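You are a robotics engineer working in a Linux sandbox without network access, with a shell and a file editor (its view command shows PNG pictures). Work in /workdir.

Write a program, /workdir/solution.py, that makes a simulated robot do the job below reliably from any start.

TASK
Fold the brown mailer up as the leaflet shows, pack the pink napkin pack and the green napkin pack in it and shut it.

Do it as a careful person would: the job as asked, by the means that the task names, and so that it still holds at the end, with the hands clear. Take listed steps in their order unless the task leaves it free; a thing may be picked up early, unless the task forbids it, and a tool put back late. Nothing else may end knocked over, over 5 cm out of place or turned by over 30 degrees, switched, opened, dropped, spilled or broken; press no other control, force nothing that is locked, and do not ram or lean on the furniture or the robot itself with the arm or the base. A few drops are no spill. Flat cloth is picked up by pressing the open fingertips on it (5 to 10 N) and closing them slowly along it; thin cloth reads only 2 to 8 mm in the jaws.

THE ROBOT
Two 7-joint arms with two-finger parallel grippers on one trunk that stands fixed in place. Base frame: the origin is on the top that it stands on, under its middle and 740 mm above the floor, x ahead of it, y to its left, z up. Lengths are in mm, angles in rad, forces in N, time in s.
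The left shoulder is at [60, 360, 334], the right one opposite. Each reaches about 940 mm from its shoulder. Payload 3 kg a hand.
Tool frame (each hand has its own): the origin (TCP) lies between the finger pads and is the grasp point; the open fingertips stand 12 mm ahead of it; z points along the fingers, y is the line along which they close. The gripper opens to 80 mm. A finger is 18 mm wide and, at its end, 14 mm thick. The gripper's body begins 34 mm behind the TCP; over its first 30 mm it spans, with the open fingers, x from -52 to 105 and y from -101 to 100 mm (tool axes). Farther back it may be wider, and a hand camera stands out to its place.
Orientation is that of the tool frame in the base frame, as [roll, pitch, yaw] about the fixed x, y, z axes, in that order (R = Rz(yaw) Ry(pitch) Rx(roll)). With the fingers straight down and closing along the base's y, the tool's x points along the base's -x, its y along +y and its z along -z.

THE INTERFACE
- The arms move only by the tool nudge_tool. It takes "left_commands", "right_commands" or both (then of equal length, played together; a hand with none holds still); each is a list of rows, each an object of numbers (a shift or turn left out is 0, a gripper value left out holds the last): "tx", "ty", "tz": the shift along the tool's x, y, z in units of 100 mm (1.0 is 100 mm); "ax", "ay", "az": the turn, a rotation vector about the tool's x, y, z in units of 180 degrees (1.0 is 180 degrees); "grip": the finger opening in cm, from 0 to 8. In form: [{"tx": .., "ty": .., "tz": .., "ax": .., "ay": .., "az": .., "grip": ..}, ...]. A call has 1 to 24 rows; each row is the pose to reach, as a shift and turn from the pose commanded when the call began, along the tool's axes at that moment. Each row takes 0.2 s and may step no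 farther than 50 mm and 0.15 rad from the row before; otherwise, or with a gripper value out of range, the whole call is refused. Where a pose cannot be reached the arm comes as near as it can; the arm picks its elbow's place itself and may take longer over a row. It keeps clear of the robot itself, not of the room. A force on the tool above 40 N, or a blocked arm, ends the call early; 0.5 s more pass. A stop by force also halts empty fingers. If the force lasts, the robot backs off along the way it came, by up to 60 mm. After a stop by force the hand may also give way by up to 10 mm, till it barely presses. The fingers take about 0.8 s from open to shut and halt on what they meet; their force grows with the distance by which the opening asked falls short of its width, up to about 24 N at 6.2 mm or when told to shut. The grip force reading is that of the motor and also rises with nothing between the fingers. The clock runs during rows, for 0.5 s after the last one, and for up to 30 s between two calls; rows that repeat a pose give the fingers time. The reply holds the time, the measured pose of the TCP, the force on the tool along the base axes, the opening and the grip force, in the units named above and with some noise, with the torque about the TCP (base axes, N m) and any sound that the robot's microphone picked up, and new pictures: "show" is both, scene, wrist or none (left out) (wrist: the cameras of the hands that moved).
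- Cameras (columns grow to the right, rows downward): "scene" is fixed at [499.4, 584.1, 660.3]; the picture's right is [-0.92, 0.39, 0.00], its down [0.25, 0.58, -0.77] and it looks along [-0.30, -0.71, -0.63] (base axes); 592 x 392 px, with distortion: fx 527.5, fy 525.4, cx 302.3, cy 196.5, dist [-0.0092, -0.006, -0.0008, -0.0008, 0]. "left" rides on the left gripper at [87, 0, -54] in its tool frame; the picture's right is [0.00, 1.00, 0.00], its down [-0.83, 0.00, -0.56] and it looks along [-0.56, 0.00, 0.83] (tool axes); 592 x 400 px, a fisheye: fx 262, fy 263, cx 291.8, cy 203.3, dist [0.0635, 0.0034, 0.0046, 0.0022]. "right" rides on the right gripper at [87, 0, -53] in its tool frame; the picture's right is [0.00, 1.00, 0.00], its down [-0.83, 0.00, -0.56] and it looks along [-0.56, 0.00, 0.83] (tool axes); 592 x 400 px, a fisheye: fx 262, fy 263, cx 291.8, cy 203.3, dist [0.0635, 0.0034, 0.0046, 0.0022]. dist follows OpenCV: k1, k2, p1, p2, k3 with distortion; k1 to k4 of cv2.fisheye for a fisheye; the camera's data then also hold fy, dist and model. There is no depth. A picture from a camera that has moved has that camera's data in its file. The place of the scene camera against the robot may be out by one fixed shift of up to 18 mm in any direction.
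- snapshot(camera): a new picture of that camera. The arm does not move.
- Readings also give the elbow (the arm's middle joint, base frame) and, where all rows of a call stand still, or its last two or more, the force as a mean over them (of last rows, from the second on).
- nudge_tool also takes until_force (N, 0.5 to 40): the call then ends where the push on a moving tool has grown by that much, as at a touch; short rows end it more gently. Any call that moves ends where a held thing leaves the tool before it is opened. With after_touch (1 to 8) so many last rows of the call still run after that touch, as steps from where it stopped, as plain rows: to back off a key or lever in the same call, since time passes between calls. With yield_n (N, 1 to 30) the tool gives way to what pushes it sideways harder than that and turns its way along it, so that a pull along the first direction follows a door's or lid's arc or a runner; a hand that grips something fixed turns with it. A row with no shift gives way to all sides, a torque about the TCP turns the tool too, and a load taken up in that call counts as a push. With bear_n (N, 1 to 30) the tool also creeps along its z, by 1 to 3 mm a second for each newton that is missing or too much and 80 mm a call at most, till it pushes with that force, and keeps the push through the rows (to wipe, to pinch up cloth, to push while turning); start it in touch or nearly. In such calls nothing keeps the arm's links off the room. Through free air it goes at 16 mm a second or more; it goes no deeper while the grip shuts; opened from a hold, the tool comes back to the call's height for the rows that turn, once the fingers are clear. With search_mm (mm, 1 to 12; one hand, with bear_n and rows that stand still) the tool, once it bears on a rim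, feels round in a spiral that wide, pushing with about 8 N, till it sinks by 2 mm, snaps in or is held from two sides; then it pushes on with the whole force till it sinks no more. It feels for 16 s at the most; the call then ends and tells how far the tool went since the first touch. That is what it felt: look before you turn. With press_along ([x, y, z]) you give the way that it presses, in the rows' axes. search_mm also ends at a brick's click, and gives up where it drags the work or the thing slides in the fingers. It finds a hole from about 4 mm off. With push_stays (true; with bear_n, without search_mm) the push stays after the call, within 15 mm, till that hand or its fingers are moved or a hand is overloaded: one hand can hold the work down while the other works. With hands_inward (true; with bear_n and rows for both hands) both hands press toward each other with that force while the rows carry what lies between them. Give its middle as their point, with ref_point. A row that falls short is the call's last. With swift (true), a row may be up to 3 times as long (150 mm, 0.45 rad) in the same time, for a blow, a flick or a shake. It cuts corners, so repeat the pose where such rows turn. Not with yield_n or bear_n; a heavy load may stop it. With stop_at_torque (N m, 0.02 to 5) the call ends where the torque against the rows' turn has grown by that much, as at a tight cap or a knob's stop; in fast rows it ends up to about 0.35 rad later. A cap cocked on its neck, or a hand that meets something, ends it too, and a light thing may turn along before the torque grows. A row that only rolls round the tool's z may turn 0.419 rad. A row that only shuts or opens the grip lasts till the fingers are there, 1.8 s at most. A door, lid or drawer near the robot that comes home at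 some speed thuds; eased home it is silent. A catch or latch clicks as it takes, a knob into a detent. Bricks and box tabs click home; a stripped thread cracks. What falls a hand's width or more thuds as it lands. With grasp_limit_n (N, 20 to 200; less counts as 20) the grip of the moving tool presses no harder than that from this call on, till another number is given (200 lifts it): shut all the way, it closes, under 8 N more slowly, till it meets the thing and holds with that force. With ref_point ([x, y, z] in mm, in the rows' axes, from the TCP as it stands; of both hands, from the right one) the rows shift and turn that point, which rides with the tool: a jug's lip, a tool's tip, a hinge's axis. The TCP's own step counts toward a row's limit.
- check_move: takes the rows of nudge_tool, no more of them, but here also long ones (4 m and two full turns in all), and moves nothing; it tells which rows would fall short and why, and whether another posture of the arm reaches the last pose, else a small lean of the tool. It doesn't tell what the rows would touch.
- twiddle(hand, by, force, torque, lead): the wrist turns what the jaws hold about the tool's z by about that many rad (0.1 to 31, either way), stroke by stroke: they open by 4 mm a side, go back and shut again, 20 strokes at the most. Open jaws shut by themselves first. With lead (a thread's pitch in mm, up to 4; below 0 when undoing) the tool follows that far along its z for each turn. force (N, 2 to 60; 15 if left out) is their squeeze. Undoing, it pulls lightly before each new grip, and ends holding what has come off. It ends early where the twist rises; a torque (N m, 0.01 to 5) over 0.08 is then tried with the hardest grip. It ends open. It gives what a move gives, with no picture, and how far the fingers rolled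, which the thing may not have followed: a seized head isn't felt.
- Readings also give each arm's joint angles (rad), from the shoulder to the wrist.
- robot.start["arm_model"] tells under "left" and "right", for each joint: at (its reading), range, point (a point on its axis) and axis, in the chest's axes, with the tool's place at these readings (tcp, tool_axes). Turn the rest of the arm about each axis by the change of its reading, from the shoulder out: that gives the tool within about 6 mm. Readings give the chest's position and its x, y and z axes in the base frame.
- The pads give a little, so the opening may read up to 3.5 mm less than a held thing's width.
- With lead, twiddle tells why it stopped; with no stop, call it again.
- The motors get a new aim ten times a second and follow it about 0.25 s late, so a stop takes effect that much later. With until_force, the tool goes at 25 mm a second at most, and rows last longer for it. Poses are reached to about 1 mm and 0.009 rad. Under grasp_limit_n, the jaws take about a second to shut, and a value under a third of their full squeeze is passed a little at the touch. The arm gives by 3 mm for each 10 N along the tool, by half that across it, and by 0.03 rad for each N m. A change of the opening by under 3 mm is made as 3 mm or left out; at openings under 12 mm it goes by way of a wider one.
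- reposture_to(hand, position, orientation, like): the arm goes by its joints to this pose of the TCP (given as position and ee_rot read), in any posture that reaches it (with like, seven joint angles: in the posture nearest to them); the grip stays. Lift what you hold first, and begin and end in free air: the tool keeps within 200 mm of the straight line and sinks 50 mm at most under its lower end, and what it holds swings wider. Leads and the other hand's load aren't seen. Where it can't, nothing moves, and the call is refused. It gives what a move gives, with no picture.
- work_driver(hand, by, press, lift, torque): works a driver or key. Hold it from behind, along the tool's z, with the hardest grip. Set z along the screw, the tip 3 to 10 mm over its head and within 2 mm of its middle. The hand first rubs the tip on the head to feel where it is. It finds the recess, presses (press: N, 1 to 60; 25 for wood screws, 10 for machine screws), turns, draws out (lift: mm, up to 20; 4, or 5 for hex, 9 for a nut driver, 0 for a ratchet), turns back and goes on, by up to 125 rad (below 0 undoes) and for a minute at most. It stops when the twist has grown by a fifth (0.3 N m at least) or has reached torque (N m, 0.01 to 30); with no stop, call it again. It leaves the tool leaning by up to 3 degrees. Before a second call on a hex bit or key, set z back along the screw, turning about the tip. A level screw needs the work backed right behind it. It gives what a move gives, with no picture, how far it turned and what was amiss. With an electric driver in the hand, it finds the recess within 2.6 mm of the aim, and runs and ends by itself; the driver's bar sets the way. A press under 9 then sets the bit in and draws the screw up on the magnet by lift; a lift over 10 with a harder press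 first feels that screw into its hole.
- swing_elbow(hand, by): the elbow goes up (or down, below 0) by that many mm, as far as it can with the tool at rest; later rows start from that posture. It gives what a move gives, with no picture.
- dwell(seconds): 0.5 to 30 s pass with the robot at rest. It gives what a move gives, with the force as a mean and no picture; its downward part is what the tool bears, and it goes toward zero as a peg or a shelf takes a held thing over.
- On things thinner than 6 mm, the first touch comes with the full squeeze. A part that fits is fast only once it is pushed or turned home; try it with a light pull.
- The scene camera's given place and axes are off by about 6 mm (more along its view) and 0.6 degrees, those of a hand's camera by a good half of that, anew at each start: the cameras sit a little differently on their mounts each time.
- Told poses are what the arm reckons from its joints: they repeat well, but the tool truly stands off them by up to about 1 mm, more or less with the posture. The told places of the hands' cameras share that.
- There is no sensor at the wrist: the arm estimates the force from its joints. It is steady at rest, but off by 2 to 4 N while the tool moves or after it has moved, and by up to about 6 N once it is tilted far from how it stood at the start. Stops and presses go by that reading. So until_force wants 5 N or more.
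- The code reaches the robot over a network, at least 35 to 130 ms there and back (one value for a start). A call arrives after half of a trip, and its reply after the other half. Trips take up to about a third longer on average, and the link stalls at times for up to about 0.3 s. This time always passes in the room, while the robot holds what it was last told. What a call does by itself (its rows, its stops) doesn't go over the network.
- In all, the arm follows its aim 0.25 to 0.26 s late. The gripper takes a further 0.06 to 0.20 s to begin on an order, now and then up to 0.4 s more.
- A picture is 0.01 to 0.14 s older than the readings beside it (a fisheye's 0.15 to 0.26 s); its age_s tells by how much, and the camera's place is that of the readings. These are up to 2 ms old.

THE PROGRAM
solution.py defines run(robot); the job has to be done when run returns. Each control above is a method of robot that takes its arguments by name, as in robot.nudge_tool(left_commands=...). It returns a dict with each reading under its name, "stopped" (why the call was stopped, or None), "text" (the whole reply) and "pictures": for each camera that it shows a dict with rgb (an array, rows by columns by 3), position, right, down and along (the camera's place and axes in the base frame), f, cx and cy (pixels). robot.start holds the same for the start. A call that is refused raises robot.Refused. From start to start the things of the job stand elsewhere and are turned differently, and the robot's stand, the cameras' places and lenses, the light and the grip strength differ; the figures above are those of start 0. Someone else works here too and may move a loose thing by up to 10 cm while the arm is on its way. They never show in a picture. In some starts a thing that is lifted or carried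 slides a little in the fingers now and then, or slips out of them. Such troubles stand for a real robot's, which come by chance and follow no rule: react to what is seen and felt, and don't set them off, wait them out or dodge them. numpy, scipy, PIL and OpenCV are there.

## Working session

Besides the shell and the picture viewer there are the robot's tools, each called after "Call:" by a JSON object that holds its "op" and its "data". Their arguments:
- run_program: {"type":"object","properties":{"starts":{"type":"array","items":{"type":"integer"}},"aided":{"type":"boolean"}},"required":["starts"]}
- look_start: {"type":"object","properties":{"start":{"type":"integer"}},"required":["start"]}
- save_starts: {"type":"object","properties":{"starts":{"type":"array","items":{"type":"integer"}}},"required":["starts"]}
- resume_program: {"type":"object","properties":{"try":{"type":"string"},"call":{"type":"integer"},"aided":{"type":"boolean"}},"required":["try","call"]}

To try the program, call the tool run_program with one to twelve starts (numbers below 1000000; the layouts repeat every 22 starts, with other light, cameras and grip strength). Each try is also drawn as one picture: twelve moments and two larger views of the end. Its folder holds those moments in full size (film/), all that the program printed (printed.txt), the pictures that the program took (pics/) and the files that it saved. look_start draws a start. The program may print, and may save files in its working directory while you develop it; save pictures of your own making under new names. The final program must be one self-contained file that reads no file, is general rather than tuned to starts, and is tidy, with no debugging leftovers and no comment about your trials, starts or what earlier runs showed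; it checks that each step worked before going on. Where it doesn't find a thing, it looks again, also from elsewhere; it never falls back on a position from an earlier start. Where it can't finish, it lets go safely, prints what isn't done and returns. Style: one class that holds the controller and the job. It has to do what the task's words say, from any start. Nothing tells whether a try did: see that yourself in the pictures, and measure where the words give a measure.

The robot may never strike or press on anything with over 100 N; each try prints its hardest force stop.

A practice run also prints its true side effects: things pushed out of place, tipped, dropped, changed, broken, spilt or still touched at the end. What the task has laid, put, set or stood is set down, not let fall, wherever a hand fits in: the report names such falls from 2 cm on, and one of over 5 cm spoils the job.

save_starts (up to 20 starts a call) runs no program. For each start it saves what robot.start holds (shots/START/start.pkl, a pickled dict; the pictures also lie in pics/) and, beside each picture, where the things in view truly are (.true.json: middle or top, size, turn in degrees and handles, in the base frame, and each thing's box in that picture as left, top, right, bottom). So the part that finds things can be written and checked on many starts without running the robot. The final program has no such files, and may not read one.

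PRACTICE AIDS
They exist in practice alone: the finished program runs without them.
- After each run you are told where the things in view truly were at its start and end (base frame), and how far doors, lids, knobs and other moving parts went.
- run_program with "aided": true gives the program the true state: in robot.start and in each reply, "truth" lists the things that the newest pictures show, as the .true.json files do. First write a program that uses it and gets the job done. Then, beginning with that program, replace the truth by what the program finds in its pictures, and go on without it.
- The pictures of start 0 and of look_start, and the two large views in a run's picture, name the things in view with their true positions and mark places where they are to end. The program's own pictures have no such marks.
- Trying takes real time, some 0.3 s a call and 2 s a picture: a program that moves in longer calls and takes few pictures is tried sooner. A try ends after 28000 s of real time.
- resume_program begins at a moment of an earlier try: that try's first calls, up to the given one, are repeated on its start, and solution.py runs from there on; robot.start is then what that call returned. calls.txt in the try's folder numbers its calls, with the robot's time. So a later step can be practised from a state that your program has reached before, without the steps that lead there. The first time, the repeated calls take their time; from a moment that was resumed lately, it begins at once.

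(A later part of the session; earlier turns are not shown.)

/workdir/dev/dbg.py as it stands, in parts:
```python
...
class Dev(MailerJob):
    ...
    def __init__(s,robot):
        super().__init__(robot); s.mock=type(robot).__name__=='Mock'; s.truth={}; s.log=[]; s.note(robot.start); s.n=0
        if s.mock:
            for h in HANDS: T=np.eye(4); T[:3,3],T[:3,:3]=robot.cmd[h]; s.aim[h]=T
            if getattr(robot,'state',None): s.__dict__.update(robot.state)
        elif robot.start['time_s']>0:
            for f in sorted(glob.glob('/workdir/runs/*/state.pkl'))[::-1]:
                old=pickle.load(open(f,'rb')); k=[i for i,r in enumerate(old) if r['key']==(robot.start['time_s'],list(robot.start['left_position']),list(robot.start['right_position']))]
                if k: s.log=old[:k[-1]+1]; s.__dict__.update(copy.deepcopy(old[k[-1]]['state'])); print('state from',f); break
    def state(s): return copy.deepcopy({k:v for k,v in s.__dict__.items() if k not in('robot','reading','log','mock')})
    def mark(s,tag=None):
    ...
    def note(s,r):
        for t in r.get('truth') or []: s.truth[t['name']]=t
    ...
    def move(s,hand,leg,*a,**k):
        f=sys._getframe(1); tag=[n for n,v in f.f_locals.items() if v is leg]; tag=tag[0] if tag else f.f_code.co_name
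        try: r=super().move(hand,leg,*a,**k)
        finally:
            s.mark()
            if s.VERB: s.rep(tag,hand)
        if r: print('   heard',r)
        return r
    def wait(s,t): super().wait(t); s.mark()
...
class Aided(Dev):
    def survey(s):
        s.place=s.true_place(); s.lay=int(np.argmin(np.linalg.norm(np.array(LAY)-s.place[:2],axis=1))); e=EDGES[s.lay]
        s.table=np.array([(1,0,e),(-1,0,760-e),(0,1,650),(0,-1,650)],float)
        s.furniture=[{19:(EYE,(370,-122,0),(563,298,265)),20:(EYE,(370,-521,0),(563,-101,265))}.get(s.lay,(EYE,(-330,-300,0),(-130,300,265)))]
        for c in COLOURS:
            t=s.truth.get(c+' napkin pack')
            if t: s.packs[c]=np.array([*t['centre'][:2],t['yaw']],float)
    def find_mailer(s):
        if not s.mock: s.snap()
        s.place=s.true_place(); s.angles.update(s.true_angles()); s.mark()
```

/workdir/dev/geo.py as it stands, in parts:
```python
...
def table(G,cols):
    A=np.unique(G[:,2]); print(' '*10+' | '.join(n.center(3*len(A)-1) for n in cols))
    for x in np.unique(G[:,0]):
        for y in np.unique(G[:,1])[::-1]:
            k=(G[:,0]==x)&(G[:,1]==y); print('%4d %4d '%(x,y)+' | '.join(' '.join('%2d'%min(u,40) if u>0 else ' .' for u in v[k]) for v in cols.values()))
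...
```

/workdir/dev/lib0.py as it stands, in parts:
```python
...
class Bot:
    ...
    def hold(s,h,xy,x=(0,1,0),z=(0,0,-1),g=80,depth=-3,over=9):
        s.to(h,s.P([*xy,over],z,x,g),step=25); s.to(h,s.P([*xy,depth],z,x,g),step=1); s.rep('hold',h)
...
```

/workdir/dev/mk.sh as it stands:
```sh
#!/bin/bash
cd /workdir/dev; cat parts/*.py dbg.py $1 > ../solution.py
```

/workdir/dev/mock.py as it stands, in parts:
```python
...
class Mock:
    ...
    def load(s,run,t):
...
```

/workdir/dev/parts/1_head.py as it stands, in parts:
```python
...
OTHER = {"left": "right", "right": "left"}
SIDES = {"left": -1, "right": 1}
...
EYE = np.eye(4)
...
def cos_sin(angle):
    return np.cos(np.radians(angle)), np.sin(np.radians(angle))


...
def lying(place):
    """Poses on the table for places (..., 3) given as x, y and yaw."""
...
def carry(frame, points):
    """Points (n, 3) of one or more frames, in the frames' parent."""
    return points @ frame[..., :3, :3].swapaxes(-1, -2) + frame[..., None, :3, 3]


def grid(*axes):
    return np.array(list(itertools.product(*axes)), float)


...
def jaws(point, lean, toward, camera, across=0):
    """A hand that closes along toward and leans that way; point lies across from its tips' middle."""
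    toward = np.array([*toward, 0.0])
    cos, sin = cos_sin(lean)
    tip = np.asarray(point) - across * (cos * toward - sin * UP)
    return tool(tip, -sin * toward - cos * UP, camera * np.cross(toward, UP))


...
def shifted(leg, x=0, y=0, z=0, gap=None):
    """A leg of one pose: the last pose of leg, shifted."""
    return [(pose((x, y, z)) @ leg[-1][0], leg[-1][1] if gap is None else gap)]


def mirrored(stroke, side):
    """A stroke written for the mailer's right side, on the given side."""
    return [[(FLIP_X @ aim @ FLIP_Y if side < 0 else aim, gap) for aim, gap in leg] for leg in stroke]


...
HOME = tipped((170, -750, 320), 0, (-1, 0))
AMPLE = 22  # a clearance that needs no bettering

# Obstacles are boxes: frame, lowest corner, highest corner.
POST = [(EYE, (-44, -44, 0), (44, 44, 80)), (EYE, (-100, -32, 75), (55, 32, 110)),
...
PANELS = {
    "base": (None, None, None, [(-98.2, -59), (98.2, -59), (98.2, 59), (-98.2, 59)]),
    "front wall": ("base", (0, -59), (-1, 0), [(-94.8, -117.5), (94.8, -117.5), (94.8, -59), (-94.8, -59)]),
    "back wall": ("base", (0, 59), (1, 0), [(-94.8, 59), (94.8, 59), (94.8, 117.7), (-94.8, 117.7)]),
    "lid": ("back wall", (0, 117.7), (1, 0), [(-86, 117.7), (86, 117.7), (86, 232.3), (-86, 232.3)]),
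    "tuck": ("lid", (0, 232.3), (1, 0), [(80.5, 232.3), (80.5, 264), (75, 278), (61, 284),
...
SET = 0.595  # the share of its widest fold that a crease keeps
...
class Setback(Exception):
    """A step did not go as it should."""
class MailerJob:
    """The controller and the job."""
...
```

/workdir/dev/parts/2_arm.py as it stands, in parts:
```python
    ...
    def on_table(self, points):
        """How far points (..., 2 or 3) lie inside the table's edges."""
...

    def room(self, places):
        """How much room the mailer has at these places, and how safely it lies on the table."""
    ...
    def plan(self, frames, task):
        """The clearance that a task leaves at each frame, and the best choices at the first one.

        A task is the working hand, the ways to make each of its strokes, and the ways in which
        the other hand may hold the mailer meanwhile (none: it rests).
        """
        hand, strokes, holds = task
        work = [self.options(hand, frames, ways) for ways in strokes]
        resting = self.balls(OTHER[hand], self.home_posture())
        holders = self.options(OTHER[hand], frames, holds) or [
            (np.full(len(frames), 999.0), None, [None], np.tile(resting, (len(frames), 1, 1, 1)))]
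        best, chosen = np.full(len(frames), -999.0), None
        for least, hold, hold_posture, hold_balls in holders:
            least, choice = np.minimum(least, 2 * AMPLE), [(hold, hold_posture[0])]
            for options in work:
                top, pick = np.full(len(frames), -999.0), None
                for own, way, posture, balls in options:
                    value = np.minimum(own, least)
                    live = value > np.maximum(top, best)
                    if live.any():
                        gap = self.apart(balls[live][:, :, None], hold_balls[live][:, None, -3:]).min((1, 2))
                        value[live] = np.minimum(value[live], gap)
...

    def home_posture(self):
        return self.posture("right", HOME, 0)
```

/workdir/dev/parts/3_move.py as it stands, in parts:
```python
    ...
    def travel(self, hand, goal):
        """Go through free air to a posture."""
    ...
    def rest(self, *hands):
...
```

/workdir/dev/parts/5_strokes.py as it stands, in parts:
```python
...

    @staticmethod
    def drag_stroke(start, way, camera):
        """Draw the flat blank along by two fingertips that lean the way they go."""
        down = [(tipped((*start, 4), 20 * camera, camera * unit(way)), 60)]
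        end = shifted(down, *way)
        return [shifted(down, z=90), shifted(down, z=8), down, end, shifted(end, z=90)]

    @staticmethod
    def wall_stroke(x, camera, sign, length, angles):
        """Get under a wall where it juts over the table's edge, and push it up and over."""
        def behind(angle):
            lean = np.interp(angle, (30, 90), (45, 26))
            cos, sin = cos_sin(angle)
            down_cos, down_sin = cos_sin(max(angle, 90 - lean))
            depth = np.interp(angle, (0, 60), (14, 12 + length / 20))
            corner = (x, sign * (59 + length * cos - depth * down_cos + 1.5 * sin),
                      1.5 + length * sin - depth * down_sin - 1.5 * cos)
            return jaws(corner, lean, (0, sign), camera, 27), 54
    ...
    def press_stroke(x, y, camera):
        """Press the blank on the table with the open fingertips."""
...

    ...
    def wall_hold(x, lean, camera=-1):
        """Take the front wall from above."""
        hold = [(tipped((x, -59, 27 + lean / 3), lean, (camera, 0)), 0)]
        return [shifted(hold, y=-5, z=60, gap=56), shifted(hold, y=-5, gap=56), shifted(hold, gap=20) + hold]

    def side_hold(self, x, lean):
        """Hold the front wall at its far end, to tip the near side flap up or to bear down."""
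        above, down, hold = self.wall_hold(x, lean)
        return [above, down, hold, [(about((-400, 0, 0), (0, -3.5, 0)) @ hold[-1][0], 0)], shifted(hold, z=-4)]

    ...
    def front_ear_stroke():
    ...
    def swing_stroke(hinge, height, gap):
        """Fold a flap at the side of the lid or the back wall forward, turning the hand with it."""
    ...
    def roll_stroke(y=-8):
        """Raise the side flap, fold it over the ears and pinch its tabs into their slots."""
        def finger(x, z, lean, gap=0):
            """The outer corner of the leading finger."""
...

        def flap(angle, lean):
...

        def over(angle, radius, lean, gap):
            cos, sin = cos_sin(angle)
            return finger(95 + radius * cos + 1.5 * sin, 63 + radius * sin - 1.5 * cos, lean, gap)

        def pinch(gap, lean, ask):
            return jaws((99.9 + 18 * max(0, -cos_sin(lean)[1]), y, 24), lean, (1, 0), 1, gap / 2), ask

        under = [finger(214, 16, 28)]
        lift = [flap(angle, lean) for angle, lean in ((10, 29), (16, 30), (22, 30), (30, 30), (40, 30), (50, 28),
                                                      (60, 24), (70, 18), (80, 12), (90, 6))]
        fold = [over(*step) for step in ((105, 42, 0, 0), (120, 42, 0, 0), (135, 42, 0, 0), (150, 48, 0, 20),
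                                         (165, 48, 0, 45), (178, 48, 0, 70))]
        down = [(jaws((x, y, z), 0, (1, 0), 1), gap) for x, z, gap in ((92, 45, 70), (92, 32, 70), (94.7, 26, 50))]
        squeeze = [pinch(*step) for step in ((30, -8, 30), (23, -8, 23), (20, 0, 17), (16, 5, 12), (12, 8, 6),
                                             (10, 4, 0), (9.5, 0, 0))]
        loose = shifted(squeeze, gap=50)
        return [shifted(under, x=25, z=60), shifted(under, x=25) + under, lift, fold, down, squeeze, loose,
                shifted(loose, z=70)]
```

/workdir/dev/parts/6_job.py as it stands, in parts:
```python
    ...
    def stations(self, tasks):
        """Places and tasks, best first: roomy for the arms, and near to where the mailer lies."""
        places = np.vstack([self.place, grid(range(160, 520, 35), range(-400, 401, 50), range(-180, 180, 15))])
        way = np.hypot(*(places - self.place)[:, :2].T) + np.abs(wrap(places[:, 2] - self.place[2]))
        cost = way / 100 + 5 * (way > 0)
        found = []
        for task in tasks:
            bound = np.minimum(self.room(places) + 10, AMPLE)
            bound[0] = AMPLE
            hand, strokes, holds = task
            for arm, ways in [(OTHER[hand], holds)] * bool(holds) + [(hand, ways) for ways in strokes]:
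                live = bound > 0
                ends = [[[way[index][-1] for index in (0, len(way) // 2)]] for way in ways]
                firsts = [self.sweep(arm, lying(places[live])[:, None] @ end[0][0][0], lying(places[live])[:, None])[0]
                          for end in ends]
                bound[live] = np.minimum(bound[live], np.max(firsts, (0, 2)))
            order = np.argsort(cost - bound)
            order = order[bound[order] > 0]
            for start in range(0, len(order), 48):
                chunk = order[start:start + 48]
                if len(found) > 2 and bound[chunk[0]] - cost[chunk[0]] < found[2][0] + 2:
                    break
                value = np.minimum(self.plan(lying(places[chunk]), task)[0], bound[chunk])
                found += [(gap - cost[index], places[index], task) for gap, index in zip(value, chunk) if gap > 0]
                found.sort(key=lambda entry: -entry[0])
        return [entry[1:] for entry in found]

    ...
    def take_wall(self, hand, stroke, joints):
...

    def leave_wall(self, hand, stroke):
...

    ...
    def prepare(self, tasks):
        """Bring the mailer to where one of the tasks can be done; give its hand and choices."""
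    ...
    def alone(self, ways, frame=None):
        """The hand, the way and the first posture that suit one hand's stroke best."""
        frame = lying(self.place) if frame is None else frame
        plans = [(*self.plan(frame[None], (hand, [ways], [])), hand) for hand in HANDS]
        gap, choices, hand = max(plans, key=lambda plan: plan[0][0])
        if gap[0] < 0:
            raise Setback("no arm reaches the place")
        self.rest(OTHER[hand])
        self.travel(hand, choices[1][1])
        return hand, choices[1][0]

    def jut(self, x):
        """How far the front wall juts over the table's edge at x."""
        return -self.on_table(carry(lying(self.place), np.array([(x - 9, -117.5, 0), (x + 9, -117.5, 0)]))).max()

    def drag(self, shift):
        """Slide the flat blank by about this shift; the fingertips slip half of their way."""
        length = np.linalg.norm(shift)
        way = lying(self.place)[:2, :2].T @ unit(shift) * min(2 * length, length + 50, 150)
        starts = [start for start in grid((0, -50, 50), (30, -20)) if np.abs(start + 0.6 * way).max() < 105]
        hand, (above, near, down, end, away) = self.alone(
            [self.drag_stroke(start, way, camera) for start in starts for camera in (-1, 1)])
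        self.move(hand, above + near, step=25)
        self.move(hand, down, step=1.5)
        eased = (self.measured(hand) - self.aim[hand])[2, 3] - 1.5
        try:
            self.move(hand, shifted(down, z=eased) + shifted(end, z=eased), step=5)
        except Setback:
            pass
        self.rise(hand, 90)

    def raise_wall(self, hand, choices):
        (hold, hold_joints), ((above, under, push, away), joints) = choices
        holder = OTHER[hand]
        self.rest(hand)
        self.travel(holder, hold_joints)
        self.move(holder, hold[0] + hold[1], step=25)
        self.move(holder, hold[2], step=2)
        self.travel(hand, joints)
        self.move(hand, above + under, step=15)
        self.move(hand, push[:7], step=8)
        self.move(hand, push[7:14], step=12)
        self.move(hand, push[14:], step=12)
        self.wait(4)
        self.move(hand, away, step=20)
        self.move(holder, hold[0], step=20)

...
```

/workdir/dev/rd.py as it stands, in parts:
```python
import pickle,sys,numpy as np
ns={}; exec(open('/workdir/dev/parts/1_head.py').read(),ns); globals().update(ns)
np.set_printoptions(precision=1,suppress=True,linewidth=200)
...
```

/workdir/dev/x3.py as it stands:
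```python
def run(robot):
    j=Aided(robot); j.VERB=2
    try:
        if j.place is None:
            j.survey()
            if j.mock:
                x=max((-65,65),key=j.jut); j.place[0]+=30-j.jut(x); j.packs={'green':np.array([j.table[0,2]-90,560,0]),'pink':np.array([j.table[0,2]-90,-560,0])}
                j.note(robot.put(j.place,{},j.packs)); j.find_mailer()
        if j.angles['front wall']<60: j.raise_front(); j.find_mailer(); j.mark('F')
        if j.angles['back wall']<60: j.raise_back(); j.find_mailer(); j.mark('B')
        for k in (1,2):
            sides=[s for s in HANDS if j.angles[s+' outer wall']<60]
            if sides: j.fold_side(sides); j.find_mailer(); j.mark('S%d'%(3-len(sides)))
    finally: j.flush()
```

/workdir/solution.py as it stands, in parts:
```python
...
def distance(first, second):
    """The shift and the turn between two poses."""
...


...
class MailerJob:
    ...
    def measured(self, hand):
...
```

```bash
cd /workdir/dev; python3 - <<'E'
s=open('parts/5_strokes.py').read()
a=s.index('    @staticmethod\n    def wall_stroke'); b=s.index('    @staticmethod\n    def press_stroke')
new='''    @staticmethod
    def wall_stroke(hinge, out, length, angles, camera):
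        """Get a pad under a wall where it juts over the table's edge, and push the wall up."""
        def behind(angle):
            lean = np.interp(angle, (30, 90), (45, 26))
            cos, sin = cos_sin(angle)
            down_cos, down_sin = cos_sin(max(angle, 90 - lean))
            depth = np.interp(angle, (0, 60), (14, 12 + length / 20))
            corner = hinge + np.multiply(out, length * cos - depth * down_cos + 1.5 * sin)
            return jaws((*corner, 1.5 + length * sin - depth * down_sin - 1.5 * cos), lean, out, camera, 27), 54

        under, *push = [behind(angle) for angle in np.arange(angles[1], angles[0] - 1, -6)[::-1]]
        back = [behind(angle) for angle in np.linspace(angles[1], SET * angles[1] - 8, 6)[1:]]
        aside = np.multiply(out, 40)
        return [shifted([under], *aside, 90), shifted([under], *aside) + [under], push, back + shifted(back, *aside, 55)]

'''
s=s[:a]+new+s[b:]
a=s.index('    def side_hold'); b=s.index('    @staticmethod\n    def front_ear_stroke')
s=s[:a]+s[b:]
s=s.replace("return [shifted(hold, y=-5, z=60, gap=56), shifted(hold, y=-5, gap=56), shifted(hold, gap=20) + hold]",
"return [shifted(hold, y=-5, z=60, gap=56), shifted(hold, y=-5, gap=56), shifted(hold, gap=20) + hold,\n                shifted(hold, z=-4)]")
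s=s.replace("""        under = [finger(214, 16, 28)]
        lift = [flap(angle, lean) for angle, lean in ((10, 29), (16, 30), (22, 30), (30, 30), (40, 30), (50, 28),
                                                      (60, 24), (70, 18), (80, 12), (90, 6))]
""","""        under = [flap(22, 30)]
        lift = [flap(angle, lean) for angle, lean in ((30, 30), (40, 30), (50, 28), (60, 24), (70, 18), (80, 12), (90, 6))]
""")
open('parts/5_strokes.py','w').write(s)
E
cat > t3.py <<'E'
import sys,time,pickle,numpy as np
ns={}; exec(''.join(open('parts/'+f).read() for f in ('1_head.py','2_arm.py','3_move.py','5_strokes.py','6_job.py')),ns); globals().update(ns)
np.set_printoptions(precision=1,suppress=True,linewidth=220)
class R: start=pickle.load(open('/workdir/shots/18/start.pkl','rb'))
j=MailerJob(R); j.furniture=[(EYE,(-330,-300,0),(-130,300,265))]
what=sys.argv[1]
for e in map(int,sys.argv[2:]):
    j.table=np.array([(1,0,e),(-1,0,760-e),(0,1,650),(0,-1,650)],float)
    j.angles=dict.fromkeys(PANELS,0.); j.angles['front wall']=82
    if what[0]=='S':
        j.angles['back wall']=80; j.angles['lid']=7
        strokes=[[j.front_ear_stroke()],[j.swing_stroke(94.8,22,g) for g in (80,30)],[j.wall_stroke((98.2,-8),(1,0),121,(-8,70),c) for c in (1,)],[j.roll_stroke()]]
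        task=(what[1:] ,strokes,[j.wall_hold(-70,l) for l in (0,22)]); jut=np.array([(219,-17,0),(219,1,0)],float)
    if what[0]=='B':
        task=(what[1:],[[j.wall_stroke((-45,59),(0,1),225,(-7,146),c) for c in (1,-1)]],[j.press_stroke(-195,0,(-1,0))]); jut=np.array([(-54,284,0),(-36,284,0)],float)
    P=grid([e-75,e-45],range(-400,401,100),range(-180,180,15))
    P=P[(j.room(P)>0)&(j.on_table(carry(lying(P),jut)).max(-1)<-25)]
    t=time.time(); g=j.plan(lying(P),task)[0]; print('edge',e,len(P),'places',round(time.time()-t),'s')
    for x in np.unique(P[:,0]):
        Y=np.unique(P[:,2]); print(' X',x,' '.join('%4d'%y for y in Y))
        for y in np.unique(P[:,1]):
            row={p[2]:v for p,v in zip(P,g) if p[0]==x and p[1]==y}
            if row and max(row.values())>0: print('%8d'%y,' '.join('%4d'%row[a] if row.get(a,-1)>0 else '   .' for a in Y))
E
(python3 t3.py Sright 298 360 455 > /tmp/a.txt &  python3 t3.py Sleft 298 455 > /tmp/b.txt; wait); cat /tmp/a.txt /tmp/b.txt
```

```text
edge 298 79 places 5 s
 X 223.0  -60  -45  -30  -15    0   15   30   45   60
    -100    .    .    .    .    3    .    .    .    .
     100    .    .    .   14    .    .    .    .    .
 X 253.0  -60  -45  -30  -15    0   15   30   45   60
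       0    .    .    .    .    0    .    .    .    .
     100    .    .    0   12    .    .    .    .    .
edge 360 133 places 10 s
 X 285.0  -60  -45  -30  -15    0   15   30   45   60
       0    .    4    .    5   17    .    .    .    .
     100    .    .   14    8    .    .    .    .    .
 X 315.0  -60  -45  -30  -15    0   15   30   45   60
    -200    .    .    0    .    .    .    .    .    .
    -100    .    .   10   13    .    .    .    .    .
       0   14   37    2   14   16    .    .    .    .
     100    .    5   14    4    .    .    .    .    .
edge 455 153 places 13 s
 X 380.0  -60  -45  -30  -15    0   15   30   45   60
    -300    .   11    .    .    .    .    .    .    .
    -200    .    6    6    4    .    .    .    .    .
    -100    .   33   28   12    6    .    .    .    .
       0    .   38   24   27    .    .    .    .    .
     100    .   14   14    .    .    .    .    .    .
 X 410.0  -60  -45  -30  -15    0   15   30   45   60
    -400   12   11    .    .    .    .    .    .    .
    -300    6   12   10    .    .    .    .    .    .
    -200   23   28   11    4    .    .    .    .    .
    -100   38   36   27   11    2    .    .    .    .
       0   38   38   30   26    .    .    .    .    .
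     100   28   14   27    .    .    .    .    .    .
     200   24    1    .    .    .    .    .    .    .
edge 298 79 places 4 s
 X 223.0  -60  -45  -30  -15    0   15   30   45   60
 X 253.0  -60  -45  -30  -15    0   15   30   45   60
edge 455 153 places 10 s
 X 380.0  -60  -45  -30  -15    0   15   30   45   60
    -300    .    .    .    .    .    .    .    .    4
    -200    .    .    .    .    .    .    .    .    8
    -100    .    .    .    .    .    .    .    .    5
     100    .    .    .    .    2    .    .    .    .
     200    .    .    .   12   12    4    .    .    .
     300    .    .    .    .    4   12   10    3    .
     400    .    .    .    .    .    .   10    9    0
 X 410.0  -60  -45  -30  -15    0   15   30   45   60
    -200    .    .    .    .    .    .    .    .    3
    -100    .    .    .    .    .    .    .    .    1
     200    .    .    .    5   11    5    .    .    .
     300    .    .    .    .    9   11    6    .    .
     400    .    .    .    .    .    6   11    7    .
```

```bash
cd /workdir/dev; sed -i 's/P=grid(\[e-75,e-45\],range(-400,401,100),range(-180,180,15))/P=grid([e-65,e-45,e-25],range(-200,241,40),range(-70,20,10))/' t3.py; (python3 t3.py Sright 298 > /tmp/a.txt &  python3 t3.py Sright 335 > /tmp/b.txt; wait); cat /tmp/a.txt /tmp/b.txt
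```

```text
edge 298 236 places 13 s
 X 233.0  -60  -50  -40  -30  -20  -10    0   10
    -120    .    .    .    .    .    .    3    .
      40    .    .    5    5    .    .    .    .
      80    .    .    .   14   14    .    .    .
     120    .    .    .    .    .    9    .    .
 X 253.0  -60  -50  -40  -30  -20  -10    0   10
       0    .    .    .    .    .    .    0    .
      40   12   14   14    9    1    .    .    .
      80    .    .    3   14   14    1    .    .
     120    .    .    .    .    .    7    .    .
 X 273.0  -60  -50  -40  -30  -20  -10    0   10
     -80    .    .    .    .    2    .    .    .
       0    .    .    .    .    .    .   10    .
      40    .    .   14   12    3    0    9    .
      80    .    .   11   14   13    .    .    .
     120    .    .    .    .    6    4    .    .
edge 335 258 places 16 s
 X 270.0  -60  -50  -40  -30  -20  -10    0   10
     -80    .    .    .    .    1    .    .    .
       0    .    7    .    .    .    .    9    .
      40   14   14   14   12    3    .    6    .
      80    .    .   10   14   13    .    .    .
     120    .    .    .    .    5    4    .    .
 X 290.0  -60  -50  -40  -30  -20  -10    0   10
    -160    .    .    .    .    .    0    .    .
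    -120    .    .    .    .    .    2    .    .
     -80    .    .    .    .    8   10    .    .
     -40    .    .    .    3   15    8    0    .
       0    5   14    0    .   10    0   18    1
      40   14   14   14   13    3   17   13    .
      80    .    3   14   14   12    .    .    .
     120    .    .    .    .   14    1    .    .
 X 310.0  -60  -50  -40  -30  -20  -10    0   10
    -200    .    .    .    .    5    .    .    .
    -160    .    .    .    .    2    .    .    .
    -120    .    .    .    .    .    2    .    .
     -80    .    .    6   17   24    9    .    .
     -40    .    .   25    7   25   19    8    .
       0    .    .    6    1   17   18   16    1
      40    .    .   14   14    2   24   18    6
      80    .    .   14   14   10    .    .    .
     120    .    .    .    7   14    .    .    .
     160    .    .    .    .    .    0    .    .
```

```bash
cd /workdir/dev; python3 - <<'E'
s=open('parts/2_arm.py').read()
s=s.replace('''        A task is the working hand, the ways to make each of its strokes, and the ways in which
        the other hand may hold the mailer meanwhile (none: it rests).
        """
        hand, strokes, holds = task
''','''        A task is the working hand, the ways to make each of its strokes, the ways in which the
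        other hand may hold the mailer meanwhile (none: it rests), and the point of the mailer
        that has to jut over the table's edge, if any.
        """
        hand, strokes, holds, _ = task
''').replace("np.minimum(least, 2 * AMPLE), [(hold","np.minimum(least, self.jut(frames, task)), [(hold")
s=s.replace('''    def home_posture(self):''','''    def jut(self, frames, task):
        """By how much more than it must the task's point juts over the table's edge."""
        if task[3] is None:
            return np.full(len(frames), 2.0 * AMPLE)
        return np.minimum(-self.on_table(carry(frames, np.array([(*task[3], 0)])))[:, 0] - JUT, 2 * AMPLE)

    def home_posture(self):''')
open('parts/2_arm.py','w').write(s)
s=open('parts/1_head.py').read()
s=s.replace("AMPLE = 22  # a clearance that needs no bettering\n","AMPLE = 22  # a clearance that needs no bettering\nJUT = 20  # a fingertip gets under card that juts this far over the table's edge\n")
open('parts/1_head.py','w').write(s)
s=open('parts/6_job.py').read()
s=s.replace("range(160, 520, 35), range(-400, 401, 50)","range(190, 640, 25), range(-400, 401, 40)")
s=s.replace("""            bound[0] = AMPLE
            hand, strokes, holds = task
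""","""            bound[0] = AMPLE
            bound = np.minimum(bound, self.jut(lying(places), task))
            hand, strokes, holds, _ = task
""").replace("(hand, [ways], [])","(hand, [ways], [], None)")
a=s.index('    def jut(self, x)'); b=s.index('    def drag(self')
s=s[:a]+s[b:]
a=s.index('    def raise_wall')
s=s[:a]+'''    def push_wall(self, hand, stroke, joints):
        above, under, push, away = stroke
        self.travel(hand, joints)
        self.move(hand, above + under, step=15)
        self.move(hand, push, step=10)
        self.wait(4)
        self.move(hand, away, step=20)

    def raise_wall(self, hand, choices):
        ((above, near, down), joints), work = choices
        holder = OTHER[hand]
        self.rest(hand)
        self.travel(holder, joints)
        self.move(holder, above + near, step=25)
        self.move(holder, down, step=2)
        self.push_wall(hand, *work)
        self.move(holder, above, step=20)

    def raise_front(self):
        push = self.wall_stroke((68, -59), (0, -1), 58.5, (-13, 143), -1)
        tasks = [(hand, [[mirrored(push, side)]],
                  [mirrored(self.press_stroke(-95, 20, (0, camera)), side) for camera in (1, -1)], (68 * side, -117.5))
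                 for hand in HANDS for side in (-1, 1)]
        for _ in range(8):
            frames = lying(self.place)[None]
            gap, choices, task = max(((*self.plan(frames, task), task) for task in tasks), key=lambda plan: plan[0][0])
            print('F gap', gap, self.jut(frames, task))
            if gap[0] > 3:
                return self.raise_wall(task[0], choices)
            edge = self.table[np.argmin(self.table[:, 2] - self.table[:, :2] @ self.place[:2])]
            self.drag(edge[:2] * (14 - self.jut(frames, task)[0]))
            self.find_mailer()
        raise Setback("the blank does not slide to the table's edge")

    def raise_back(self):
        pushes = [self.wall_stroke((-45, 59), (0, 1), 225, (-10, 146), camera) for camera in (1, -1)]
        self.raise_wall(*self.prepare([
            (hand, [[mirrored(push, side) for push in pushes]], [mirrored(self.press_stroke(-195, 0, (-1, 0)), side)],
             (-45 * side, 275)) for hand, side in SIDES.items()]))

    def fold_flap(self, hand, stroke, joints):
        above, start, fold, away = stroke
        self.travel(hand, joints)
        self.move(hand, above + start, step=15)
        self.move(hand, fold, step=8, turn=6)
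        self.wait(4)
        self.move(hand, away, step=15)

    def side_task(self, side, strokes, point=None):
        sign = SIDES[side]
        return (side, [[mirrored(way, sign) for way in ways] for ways in strokes],
                [mirrored(self.wall_hold(-70, lean), sign) for lean in (0, 22)], point and (sign * point[0], point[1]))

    def fold_side(self, sides):
        strokes = [[self.front_ear_stroke()], [self.swing_stroke(94.8, 22, gap) for gap in (80, 30)],
                   [self.wall_stroke((98.2, -8), (1, 0), 121, (-8, 70), 1)], [self.roll_stroke()]]
        hand, ((hold, hold_joints), front, back, flap, (roll, joints)) = self.prepare(
            [self.side_task(side, strokes, (210, -8)) for side in sides])
        holder = OTHER[hand]
        self.rest(hand)
        self.take_wall(holder, hold, hold_joints)
        self.move(holder, hold[3], step=2)
        self.fold_flap(hand, *front)
        self.angles[f"{hand} front ear"] = 88
        self.fold_flap(hand, *back)
        self.angles[f"{hand} back ear"] = 88
        self.push_wall(hand, *flap)
        self.angles[f"{hand} outer wall"] = 42
        above, under, lift, fold, down, squeeze, loose, away = roll
        self.travel(hand, joints)
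        self.move(hand, above + under, step=12)
        self.move(hand, lift, step=9)
        self.move(hand, fold, step=5)
        self.move(hand, down, step=4)
        heard = ""
        for aim in squeeze:
            heard += self.move(hand, [aim] * 3, step=1.2, turn=2)
        self.move(hand, loose)
        self.move(hand, away, step=20)
        self.angles.update({f"{hand} {name}": 90 for name in ("outer wall", "wall top", "inner wall")})
        self.leave_wall(holder, hold)
        return hand
'''
open('parts/6_job.py','w').write(s)
s=open('x3.py').read()
s=s.replace("x=max((-65,65),key=j.jut); j.place[0]+=30-j.jut(x);","j.place[0]+=34+j.on_table(carry(lying(j.place),np.array([(-68,-117.5,0),(68,-117.5,0)]))).min();")
open('x3.py','w').write(s)
E
./mk.sh x3.py; time python3 mock.py 18 B | cut -c1-200
```

```text
haul left [369.4  -0.7 -59.7] [367.2  -0.3 -97.3] [ 365.    0. -135.]
51 take_wall M+0+0+0  |l F0,0,0 w56.0 {}
52 hold M-0+0+0 fw=90 |l F-0,0,1 w0.7 {front wall|left_f: 7.3}
53 grip M-0+0+0  |l F-0,0,1 w1.8 {front wall|left_f: 7.1}
55 haul M-3-3-75  |l F0,0,0 w0.5 {front wall|left_f: 9.8}
56 leave_wall M+0+0+0 fw=86 |l F0,0,0 w56.0 {}
57 leave_wall M+0+0+0  |l F0,0,0 w56.0 {}
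prepared left [ 365.    -0.1 -134.9] swivels [-0.7, 0.3, 1.1, 0.0, 0.3] gap 33
61 take_wall M+0+0+0  |r F0,0,0 w56.0 {}
62 hold M+0+0+0 fw=90 |r F0,0,1 w0.7 {front wall|right_f: 7.4}
63 grip M+0+0+0  |r F0,0,1 w1.8 {front wall|right_f: 7.2}
64 fold_side M+0+0+0  |r F-3,1,13 w2.6 e4 {front wall|right_f: 6.8}
66 fold_flap M+0+0-0  |l F0,0,0 w-1.0 {front wall|right_f: 8.4}
67 fold M+0-0+0 lfe=149 |l F-1,1,-0 w-0.1 {front wall|right_f: 18.3, left front ear|left_f_: 6.1, left front ear|left_f: 2.5}
69 away M+0-0+0 lfe=84 |l F0,0,0 w-0.1 {front wall|right_f: 11.1, left front ear|left_f: 0.9, left front ear|left_f_: 0.4}
72 fold_flap M+1-0+0  |l F0,0,0 w80.0 {front wall|right_f: 7.9}
      !! {'right_l7_0|right lid wing': 4.0}
74 fold M+2+1-1 lbe=146 |l F-1,-1,2 w79.8 {front wall|right_f: 18.0, left back ear|left_f_: 3.4, left back ear|left_f: 2.4}
76 away M+2+0+0 lbe=84 |l F0,0,0 w80.0 {front wall|right_f: 11.0, left back ear|left_f: 1.1, left back ear|left_f_: 0.3}
78 push_wall M+2+0+0  |l F0,0,0 w54.0 {front wall|right_f: 7.8}
80 push M+4+0-0 lfe=86 low=63 lwt=7 liw=6 |l F-2,0,1 w54.2 {front wall|right_f: 8.6, left inner wall|left_f: 2.4}
82 away M+5+0+0 lfe=84 low=35 lwt=-0 liw=-0 |l F0,0,0 w54.0 {front wall|right_f: 8.7, left inner wall|left_f: 0.6}
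84 fold_side M+5+0+0  |l F0,0,0 w-0.8 {front wall|right_f: 7.7}
85 lift M+6+0-0 lfe=89 lbe=88 low=82 lwt=6 liw=5 |l F-2,-0,-0 w-0.8 {front wall|right_f: 8.9, left inner wall|left_f: 3.4}
86 fold M+7+0-0 low=78 lwt=85 liw=12 |l F-0,-0,3 w70.0 {front wall|right_f: 10.3, left inner wall|left_f: 9.0}
87 down M+6+0+0 lbe=90 low=90 lwt=118 liw=34 |l F2,-0,5 w50.3 e2 {front wall|right_f: 10.0, left inner wall|left_f: 3.9}
88 fold_side M+3+0+0 lwt=113 liw=43 |l F4,-0,8 w30.4 e3 {front wall|right_f: 12.3, left inner wall|left_f: 22.6}
89 fold_side M+1-0+0 lwt=104 liw=56 |l F11,-1,11 w26.2 e4 {front wall|right_f: 11.1, left outer wall|left_f: 8.9, left inner wall|left_f: 22.5}
90 fold_side M+2-0+0 low=88 lwt=92 liw=72 |l F5,-1,9 w19.9 e3 {front wall|right_f: 10.0, left outer wall|left_f: 11.6, left inner wall|left_f: 22.9}
91 fold_side M+1-0+0 lwt=84 liw=84 |l F9,-0,10 w16.9 e3 {front wall|right_f: 9.2, left outer wall|left_f: 12.2, left inner wall|left_f: 24.6}
92 fold_side M+1-0+0 lwt=76 liw=96 |l F11,-0,12 w14.2 e4 {front wall|right_f: 9.5, left outer wall|left_f: 10.6, left inner wall|left_f: 15.7}
93 fold_side M+0-0+0 lwt=74 liw=100 |l F9,-0,14 w12.8 e4 {front wall|right_f: 9.3, left outer wall|left_f: 10.2, left inner wall|left_f: 16.3}
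94 fold_side M+0-0+0 lwt=72 liw=104 |l F6,-0,14 w11.7 e4 {front wall|right_f: 9.0, left outer wall|left_f: 11.2, left inner wall|left_f: 29.0}
95 loose M+1-0+0  |l F0,0,0 w50.0 {front wall|right_f: 7.5}
96 away M+1-0+0 liw=105 |l F0,0,0 w50.0 {front wall|right_f: 7.5}
97 leave_wall M+1-0+0  |r F0,0,0 w56.0 {}
98 leave_wall M+1-0+0  |r F0,0,0 w56.0 {}
== S1: call 98 t127 cpu47
haul left [ 364.3   -0.7 -134.9] [364.6  -0.3 -90. ] [365.   0. -45.]Traceback (most recent call last):
  File "/workdir/dev/mock.py", line 270, in <module>
    try: ns['run'](r)
         ~~~~~~~~~^^^
  File "/workdir/solution.py", line 916, in run
    if sides: j.fold_side(sides); j.find_mailer(); j.mark('S%d'%(3-len(sides)))
              ~~~~~~~~~~~^^^^^^^
  File "/workdir/solution.py", line 804, in fold_side
    hand, ((hold, hold_joints), front, back, flap, (roll, joints)) = self.prepare(
                                                                     ~~~~~~~~~~~~^
        [self.side_task(side, strokes, (210, -8)) for side in sides])
        ^^^^^^^^^^^^^^^^^^^^^^^^^^^^^^^^^^^^^^^^^^^^^^^^^^^^^^^^^^^^^
  File "/workdir/solution.py", line 889, in prepare
    h,c=super().prepare(tasks); print('prepared',h,s.place,'swivels',[round(float(x[1][2]),1) for x in c if x[0]],'gap %.0f'%max(s.plan(lying(s.place)[None],t)[0][0] for t in tasks)); return h,c
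        ~~~~~~~~~~~~~~~^^^^^^^
  File "/workdir/solution.py", line 711, in prepare
    self.haul(*haul)
    ~~~~~~~~~^^^^^^^
  File "/workdir/solution.py", line 887, in haul
    def haul(s,hand,stroke,joints,route): print('haul',hand,route[0],route[8],route[-1]); super().haul(hand,stroke,joints,route)
                                                                                          ~~~~~~~~~~~~^^^^^^^^^^^^^^^^^^^^^^^^^^
  File "/workdir/solution.py", line 697, in haul
    self.rest(OTHER[hand])
    ~~~~~~~~~^^^^^^^^^^^^^
  File "/workdir/solution.py", line 527, in rest
    self.travel(hand, self.home_posture())
    ~~~~~~~~~~~^^^^^^^^^^^^^^^^^^^^^^^^^^^
  File "/workdir/solution.py", line 519, in travel
    for joints in self.route(hand, goal):
                  ~~~~~~~~~~^^^^^^^^^^^^
  File "/workdir/solution.py", line 504, in route
    raise Setback(f"the {hand} arm finds no free way")
Setback: the right arm finds no free way

real	0m56.769s
user	0m55.228s
sys	0m0.960s
```

```bash
cd /workdir/dev; python3 - <<'E'
s=open('parts/6_job.py').read()
s=s.replace("""        self.angles.update({f"{hand} {name}": 90 for name in ("outer wall", "wall top", "inner wall")})
""","""        self.angles.update({f"{hand} {name}": 90 for name in ("outer wall", "wall top", "inner wall")})
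        self.rest(hand)
""")
open('parts/6_job.py','w').write(s)
E
./mk.sh x3.py; tail -3 ../runs/030_start18/calls.txt | cut -c1-200
```

```text
56 158.1 s nudge_tool
57 159.7 s nudge_tool
58 159.9 s snapshot
```

Call:
{"op": "resume_program", "data": {"try": "030_start18", "call": 58, "aided": true}}

```text
start 18: the program crashed; ended at 168 s after 3 calls; force stops 1, the hardest at 40 N; side effects: mailer lid is still touched; mailer flap is still touched; picture: runs/031_start18/film.png
truly, at the start (base frame, mm): brown mailer middle [273.0, -32.0, 2.0], turned 86.0 degrees; pink napkin pack middle [264.0, -484.0, 8.0], turned -18.0 degrees; brown mailer inside top [269.0, -32.0, 3.0], turned 86.0 degrees; green napkin pack middle [283.0, 312.0, 8.0], turned -13.0 degrees; brown mailer right front ear middle [369.0, 82.0, 2.0], turned to -0.0 degrees (shut 90.0, open 0.0); brown mailer front wall middle [361.0, -38.0, 2.0], turned to 0.0 degrees (shut 90.0, open 0.0); brown mailer left front ear middle [352.0, -159.0, 2.0], turned to -0.0 degrees (shut 90.0, open 0.0); brown mailer right wall top middle [285.0, 128.0, 2.0], turned to 0.0 degrees (shut 90.0, open 0.0); brown mailer right inner wall middle [287.0, 161.0, 2.0], turned to 0.0 degrees (shut 90.0, open 0.0); brown mailer right outer wall middle [282.0, 96.0, 2.0], turned to -0.0 degrees (shut 90.0, open 0.0); brown mailer left inner wall middle [260.0, -225.0, 2.0], turned to 0.0 degrees (shut 90.0, open 0.0); brown mailer left wall top middle [262.0, -193.0, 2.0], turned to 0.0 degrees (shut 90.0, open 0.0); brown mailer left outer wall middle [264.0, -160.0, 2.0], turned to -0.0 degrees (shut 90.0, open 0.0)
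truly, at the end (base frame, mm): brown mailer middle [347.0, 102.0, 2.0], turned -18.0 degrees; pink napkin pack middle [264.0, -484.0, 8.0], turned -18.0 degrees; brown mailer inside top [349.0, 106.0, 3.0], turned -18.0 degrees; green napkin pack middle [284.0, 313.0, 8.0], turned -11.0 degrees; brown mailer tuck flap middle [311.0, -11.0, 83.0], turned to -11.0 degrees (shut 90.0, open 0.0); brown mailer front wall middle [328.0, 42.0, 30.0], turned to 81.9 degrees (shut 90.0, open 0.0); brown mailer lid middle [335.0, 63.0, 56.0], turned to 25.2 degrees (shut 90.0, open 0.0); brown mailer right lid wing middle [438.0, 29.0, 56.0], turned to -0.1 degrees (shut 90.0, open 0.0); brown mailer right front ear middle [443.0, 3.0, 29.0], turned to -4.4 degrees (shut 90.0, open 0.0); brown mailer right outer wall middle [469.0, 63.0, 2.0], turned to 0.1 degrees (shut 90.0, open 0.0); brown mailer back wall middle [359.0, 137.0, 21.0], turned to 139.1 degrees (shut 90.0, open 0.0); brown mailer left lid wing middle [231.0, 96.0, 56.0], turned to -0.1 degrees (shut 90.0, open 0.0); brown mailer right back ear middle [475.0, 102.0, 22.0], turned to -5.6 degrees (shut 90.0, open 0.0); brown mailer right wall top middle [501.0, 53.0, 2.0], turned to -0.5 degrees (shut 90.0, open 0.0); brown mailer left front ear middle [212.0, 78.0, 29.0], turned to -4.4 degrees (shut 90.0, open 0.0); brown mailer right inner wall middle [531.0, 43.0, 2.0], turned to 0.5 degrees (shut 90.0, open 0.0)
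truly, parts that move: brown mailer right front ear turns from 90 (shut) to 0 (open) degrees: -0 at the start, -16.9 to -0 on the way, -4.4 at the end; brown mailer front wall turns from 90 (shut) to 0 (open) degrees: 0 at the start, 0 to 142.4 on the way, 81.9 at the end; brown mailer left front ear turns from 90 (shut) to 0 (open) degrees: -0 at the start, -16.9 to -0 on the way, -4.4 at the end; brown mailer right wall top turns from 90 (shut) to 0 (open) degrees: 0 at the start, -0.7 to 0.6 on the way, -0.5 at the end; brown mailer right inner wall turns from 90 (shut) to 0 (open) degrees: 0 at the start, 0 to 1.3 on the way, 0.5 at the end; brown mailer right outer wall turns from 90 (shut) to 0 (open) degrees: -0 at the start, -2.1 to 0.2 on the way, 0.1 at the end; brown mailer left inner wall turns from 90 (shut) to 0 (open) degrees: 0 at the start, 0 to 0 on the way, 0 at the end; brown mailer left wall top turns from 90 (shut) to 0 (open) degrees: 0 at the start, 0 to 0.5 on the way, 0.4 at the end
F gap [-156.8] [-156.8]
3 drag M-98+31+42 fw=82 bw=139 ld=25 t=-11 lfe=-4 rfe=-4 rbe=-5 |l F1,1,6 w60.6
Traceback (most recent call last):
  File "solution.py", line 913, in run
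    if j.angles['front wall']<60: j.raise_front(); j.find_mailer(); j.mark('F')
                                  ~~~~~~~~~~~~~^^
  File "solution.py", line 778, in raise_front
    self.drag(edge[:2] * (14 - self.jut(frames, task)[0]))
    ~~~~~~~~~^^^^^^^^^^^^^^^^^^^^^^^^^^^^^^^^^^^^^^^^^^^^^
  File "solution.py", line 739, in drag
    self.move(hand, above + near, step=25)
    ~~~~~~~~~^^^^^^^^^^^^^^^^^^^^^^^^^^^^^
  File "solution.py", line 878, in move
    try: r=super().move(hand,leg,*a,**k)
           ~~~~~~~~~~~~^^^^^^^^^^^^^^^^^
  File "solution.py", line 454, in move
    raise Setback(f"the {hand} hand was stopped: {reply['stopped']}")
<run_path>.Setback: the left hand was stopped: stopped in row 4 (left hand): the force on the tool passed its limit at 40 N (the readings are from after the stop); the commanded pose is now the measured one
```

```bash
cd /workdir/dev; sed -i "s/        s.place=s.true_place(); s.lay=/        assert s.reading['time_s']<1 or s.mock\n        s.place=s.true_place(); s.lay=/" dbg.py; ./mk.sh x3.py
```

```text
(no output)
```

Call:
{"op": "resume_program", "data": {"try": "030_start18", "call": 57, "aided": true}}

```text
start 18: the program crashed; ended at 160 s after 0 calls; force stops 0; side effects: none; picture: runs/032_start18/film.png
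truly, at the start (base frame, mm): brown mailer middle [273.0, -32.0, 2.0], turned 86.0 degrees; pink napkin pack middle [264.0, -484.0, 8.0], turned -18.0 degrees; brown mailer inside top [269.0, -32.0, 3.0], turned 86.0 degrees; green napkin pack middle [283.0, 312.0, 8.0], turned -13.0 degrees; brown mailer right front ear middle [369.0, 82.0, 2.0], turned to -0.0 degrees (shut 90.0, open 0.0); brown mailer front wall middle [361.0, -38.0, 2.0], turned to 0.0 degrees (shut 90.0, open 0.0); brown mailer left front ear middle [352.0, -159.0, 2.0], turned to -0.0 degrees (shut 90.0, open 0.0); brown mailer right wall top middle [285.0, 128.0, 2.0], turned to 0.0 degrees (shut 90.0, open 0.0); brown mailer right inner wall middle [287.0, 161.0, 2.0], turned to 0.0 degrees (shut 90.0, open 0.0); brown mailer right outer wall middle [282.0, 96.0, 2.0], turned to -0.0 degrees (shut 90.0, open 0.0); brown mailer left inner wall middle [260.0, -225.0, 2.0], turned to 0.0 degrees (shut 90.0, open 0.0); brown mailer left wall top middle [262.0, -193.0, 2.0], turned to 0.0 degrees (shut 90.0, open 0.0); brown mailer left outer wall middle [264.0, -160.0, 2.0], turned to -0.0 degrees (shut 90.0, open 0.0)
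truly, at the end (base frame, mm): brown mailer middle [369.0, 1.0, 2.0], turned -60.0 degrees; brown mailer inside top [372.0, 3.0, 3.0], turned -60.0 degrees; green napkin pack middle [284.0, 313.0, 8.0], turned -11.0 degrees; brown mailer tuck flap middle [433.0, 39.0, 200.0], turned to 1.5 degrees (shut 90.0, open 0.0); brown mailer right inner wall middle [467.0, -165.0, 2.0], turned to 0.6 degrees (shut 90.0, open 0.0); brown mailer right wall top middle [450.0, -137.0, 2.0], turned to -0.5 degrees (shut 90.0, open 0.0); brown mailer right lid wing middle [485.0, -56.0, 118.0], turned to 0.1 degrees (shut 90.0, open 0.0); brown mailer right front ear middle [374.0, -136.0, 29.0], turned to -4.4 degrees (shut 90.0, open 0.0); brown mailer right outer wall middle [434.0, -109.0, 2.0], turned to 0.1 degrees (shut 90.0, open 0.0); brown mailer right back ear middle [486.0, -70.0, 29.0], turned to -1.1 degrees (shut 90.0, open 0.0); brown mailer lid middle [430.0, 38.0, 117.0], turned to 7.6 degrees (shut 90.0, open 0.0); brown mailer front wall middle [315.0, -30.0, 31.0], turned to 82.6 degrees (shut 90.0, open 0.0); brown mailer back wall middle [424.0, 34.0, 31.0], turned to 80.1 degrees (shut 90.0, open 0.0); brown mailer left lid wing middle [375.0, 131.0, 118.0], turned to 0.5 degrees (shut 90.0, open 0.0); brown mailer left back ear middle [363.0, 138.0, 29.0], turned to -1.1 degrees (shut 90.0, open 0.0); brown mailer left front ear middle [252.0, 73.0, 29.0], turned to -4.4 degrees (shut 90.0, open 0.0)
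truly, parts that move: brown mailer right front ear turns from 90 (shut) to 0 (open) degrees: -0 at the start, -16.9 to -0 on the way, -4.4 at the end; brown mailer front wall turns from 90 (shut) to 0 (open) degrees: 0 at the start, 0 to 142.4 on the way, 82.6 at the end; brown mailer left front ear turns from 90 (shut) to 0 (open) degrees: -0 at the start, -16.9 to -0 on the way, -4.4 at the end; brown mailer right wall top turns from 90 (shut) to 0 (open) degrees: 0 at the start, -0.7 to 0.6 on the way, -0.5 at the end; brown mailer right inner wall turns from 90 (shut) to 0 (open) degrees: 0 at the start, 0 to 1.3 on the way, 0.6 at the end; brown mailer right outer wall turns from 90 (shut) to 0 (open) degrees: -0 at the start, -2.1 to 0.2 on the way, 0.1 at the end; brown mailer left inner wall turns from 90 (shut) to 0 (open) degrees: 0 at the start, 0 to 0 on the way, 0 at the end; brown mailer left wall top turns from 90 (shut) to 0 (open) degrees: 0 at the start, 0 to 0.5 on the way, 0.4 at the end
Traceback (most recent call last):
  File "solution.py", line 910, in run
    j.survey()
    ~~~~~~~~^^
  File "solution.py", line 896, in survey
    assert s.reading['time_s']<1 or s.mock
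           ^^^^^^^^^^^^^^^^^^^^^^^^^^^^^^^
AssertionError
```

```bash
cd /workdir/dev; ls ../runs/030_start18 ../runs/031_start18; python3 - <<'E'
import pickle
for r in ('030','031'):
    L=pickle.load(open(f'/workdir/runs/{r}_start18/state.pkl','rb'))
    print([(x['key'],x['state']['n']) for x in L[-3:]])
E
grep -l "state from" ../runs/*/printed.txt
```

```text
../runs/030_start18:
calls.txt
film
film.png
pics
printed.txt
solution.py
state.pkl

../runs/031_start18:
calls.txt
film
film.png
pics
printed.txt
solution.py
state.pkl
[((159.7, [483.9, 16.0, 280.7], [466.7, -168.4, 107.9]), 58), ((159.7, [483.9, 16.0, 280.7], [466.7, -168.4, 107.9]), 58), ((159.7, [483.9, 16.0, 280.7], [466.7, -168.4, 107.9]), 58)]
[((163.0, [483.9, 15.7, 280.2], [169.9, -749.9, 331.9]), 1), ((166.0, [356.1, -9.3, 106.2], [169.8, -749.9, 332.1]), 2), ((167.6, [356.7, -9.5, 80.0], [169.8, -749.9, 332.1]), 3)]
```

```bash
cd /workdir/dev; tail -5 ../runs/031_start18/calls.txt; cat > mk.sh <<'E'
#!/bin/bash
cd /workdir/dev; cat parts/*.py dbg.py $1 > ../solution.py
python3 - $2 $3 >> ../solution.py <<'P'
import sys,pickle,glob,base64,zlib
st=None
if len(sys.argv)>2:
    L=pickle.load(open(glob.glob('/workdir/runs/%s_*/state.pkl'%sys.argv[1])[0],'rb')); st=[r['state'] for r in L if r['state']['n']==int(sys.argv[2])][-1]
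print('STATE=%r'%(st and base64.b64encode(zlib.compress(pickle.dumps(st)))))
P
E
python3 - <<'E'
s=open('dbg.py').read()
a=s.index("            for f in sorted(glob.glob"); b=s.index("    def state(s)")
s=s[:a]+"""            import base64,zlib
            s.__dict__.update(pickle.loads(zlib.decompress(base64.b64decode(STATE)))); s.note(robot.start); print('state at',s.n,[round(distance(s.aim[h],s.measured(h))[0]) for h in HANDS])
"""+s[b:]
open('dbg.py','w').write(s)
E
./mk.sh x3.py 030 58; tail -c 200 ../solution.py
```

```text
57 159.9 s nudge_tool
58 160.0 s snapshot
59 163.0 s reposture_to
60 166.0 s reposture_to
61 167.6 s nudge_tool
UNwR/rMI4PHrIe6+744ZNX1pIEhS7gr05VZxFtCq3WIyvOLGs71oq/rA0bleKdado3bA3ELePgI9Fo3TqrYfquzc98P4UdUzzrn7qL8956s9Xav2z2yXN1a8YQD5COLx5FyfrHQxeXnIgqHZf9fEd6cYGjlbik+HgLMphD9pJb0WaaIkd+U7EC73COB01b+C+vTYgV'
```

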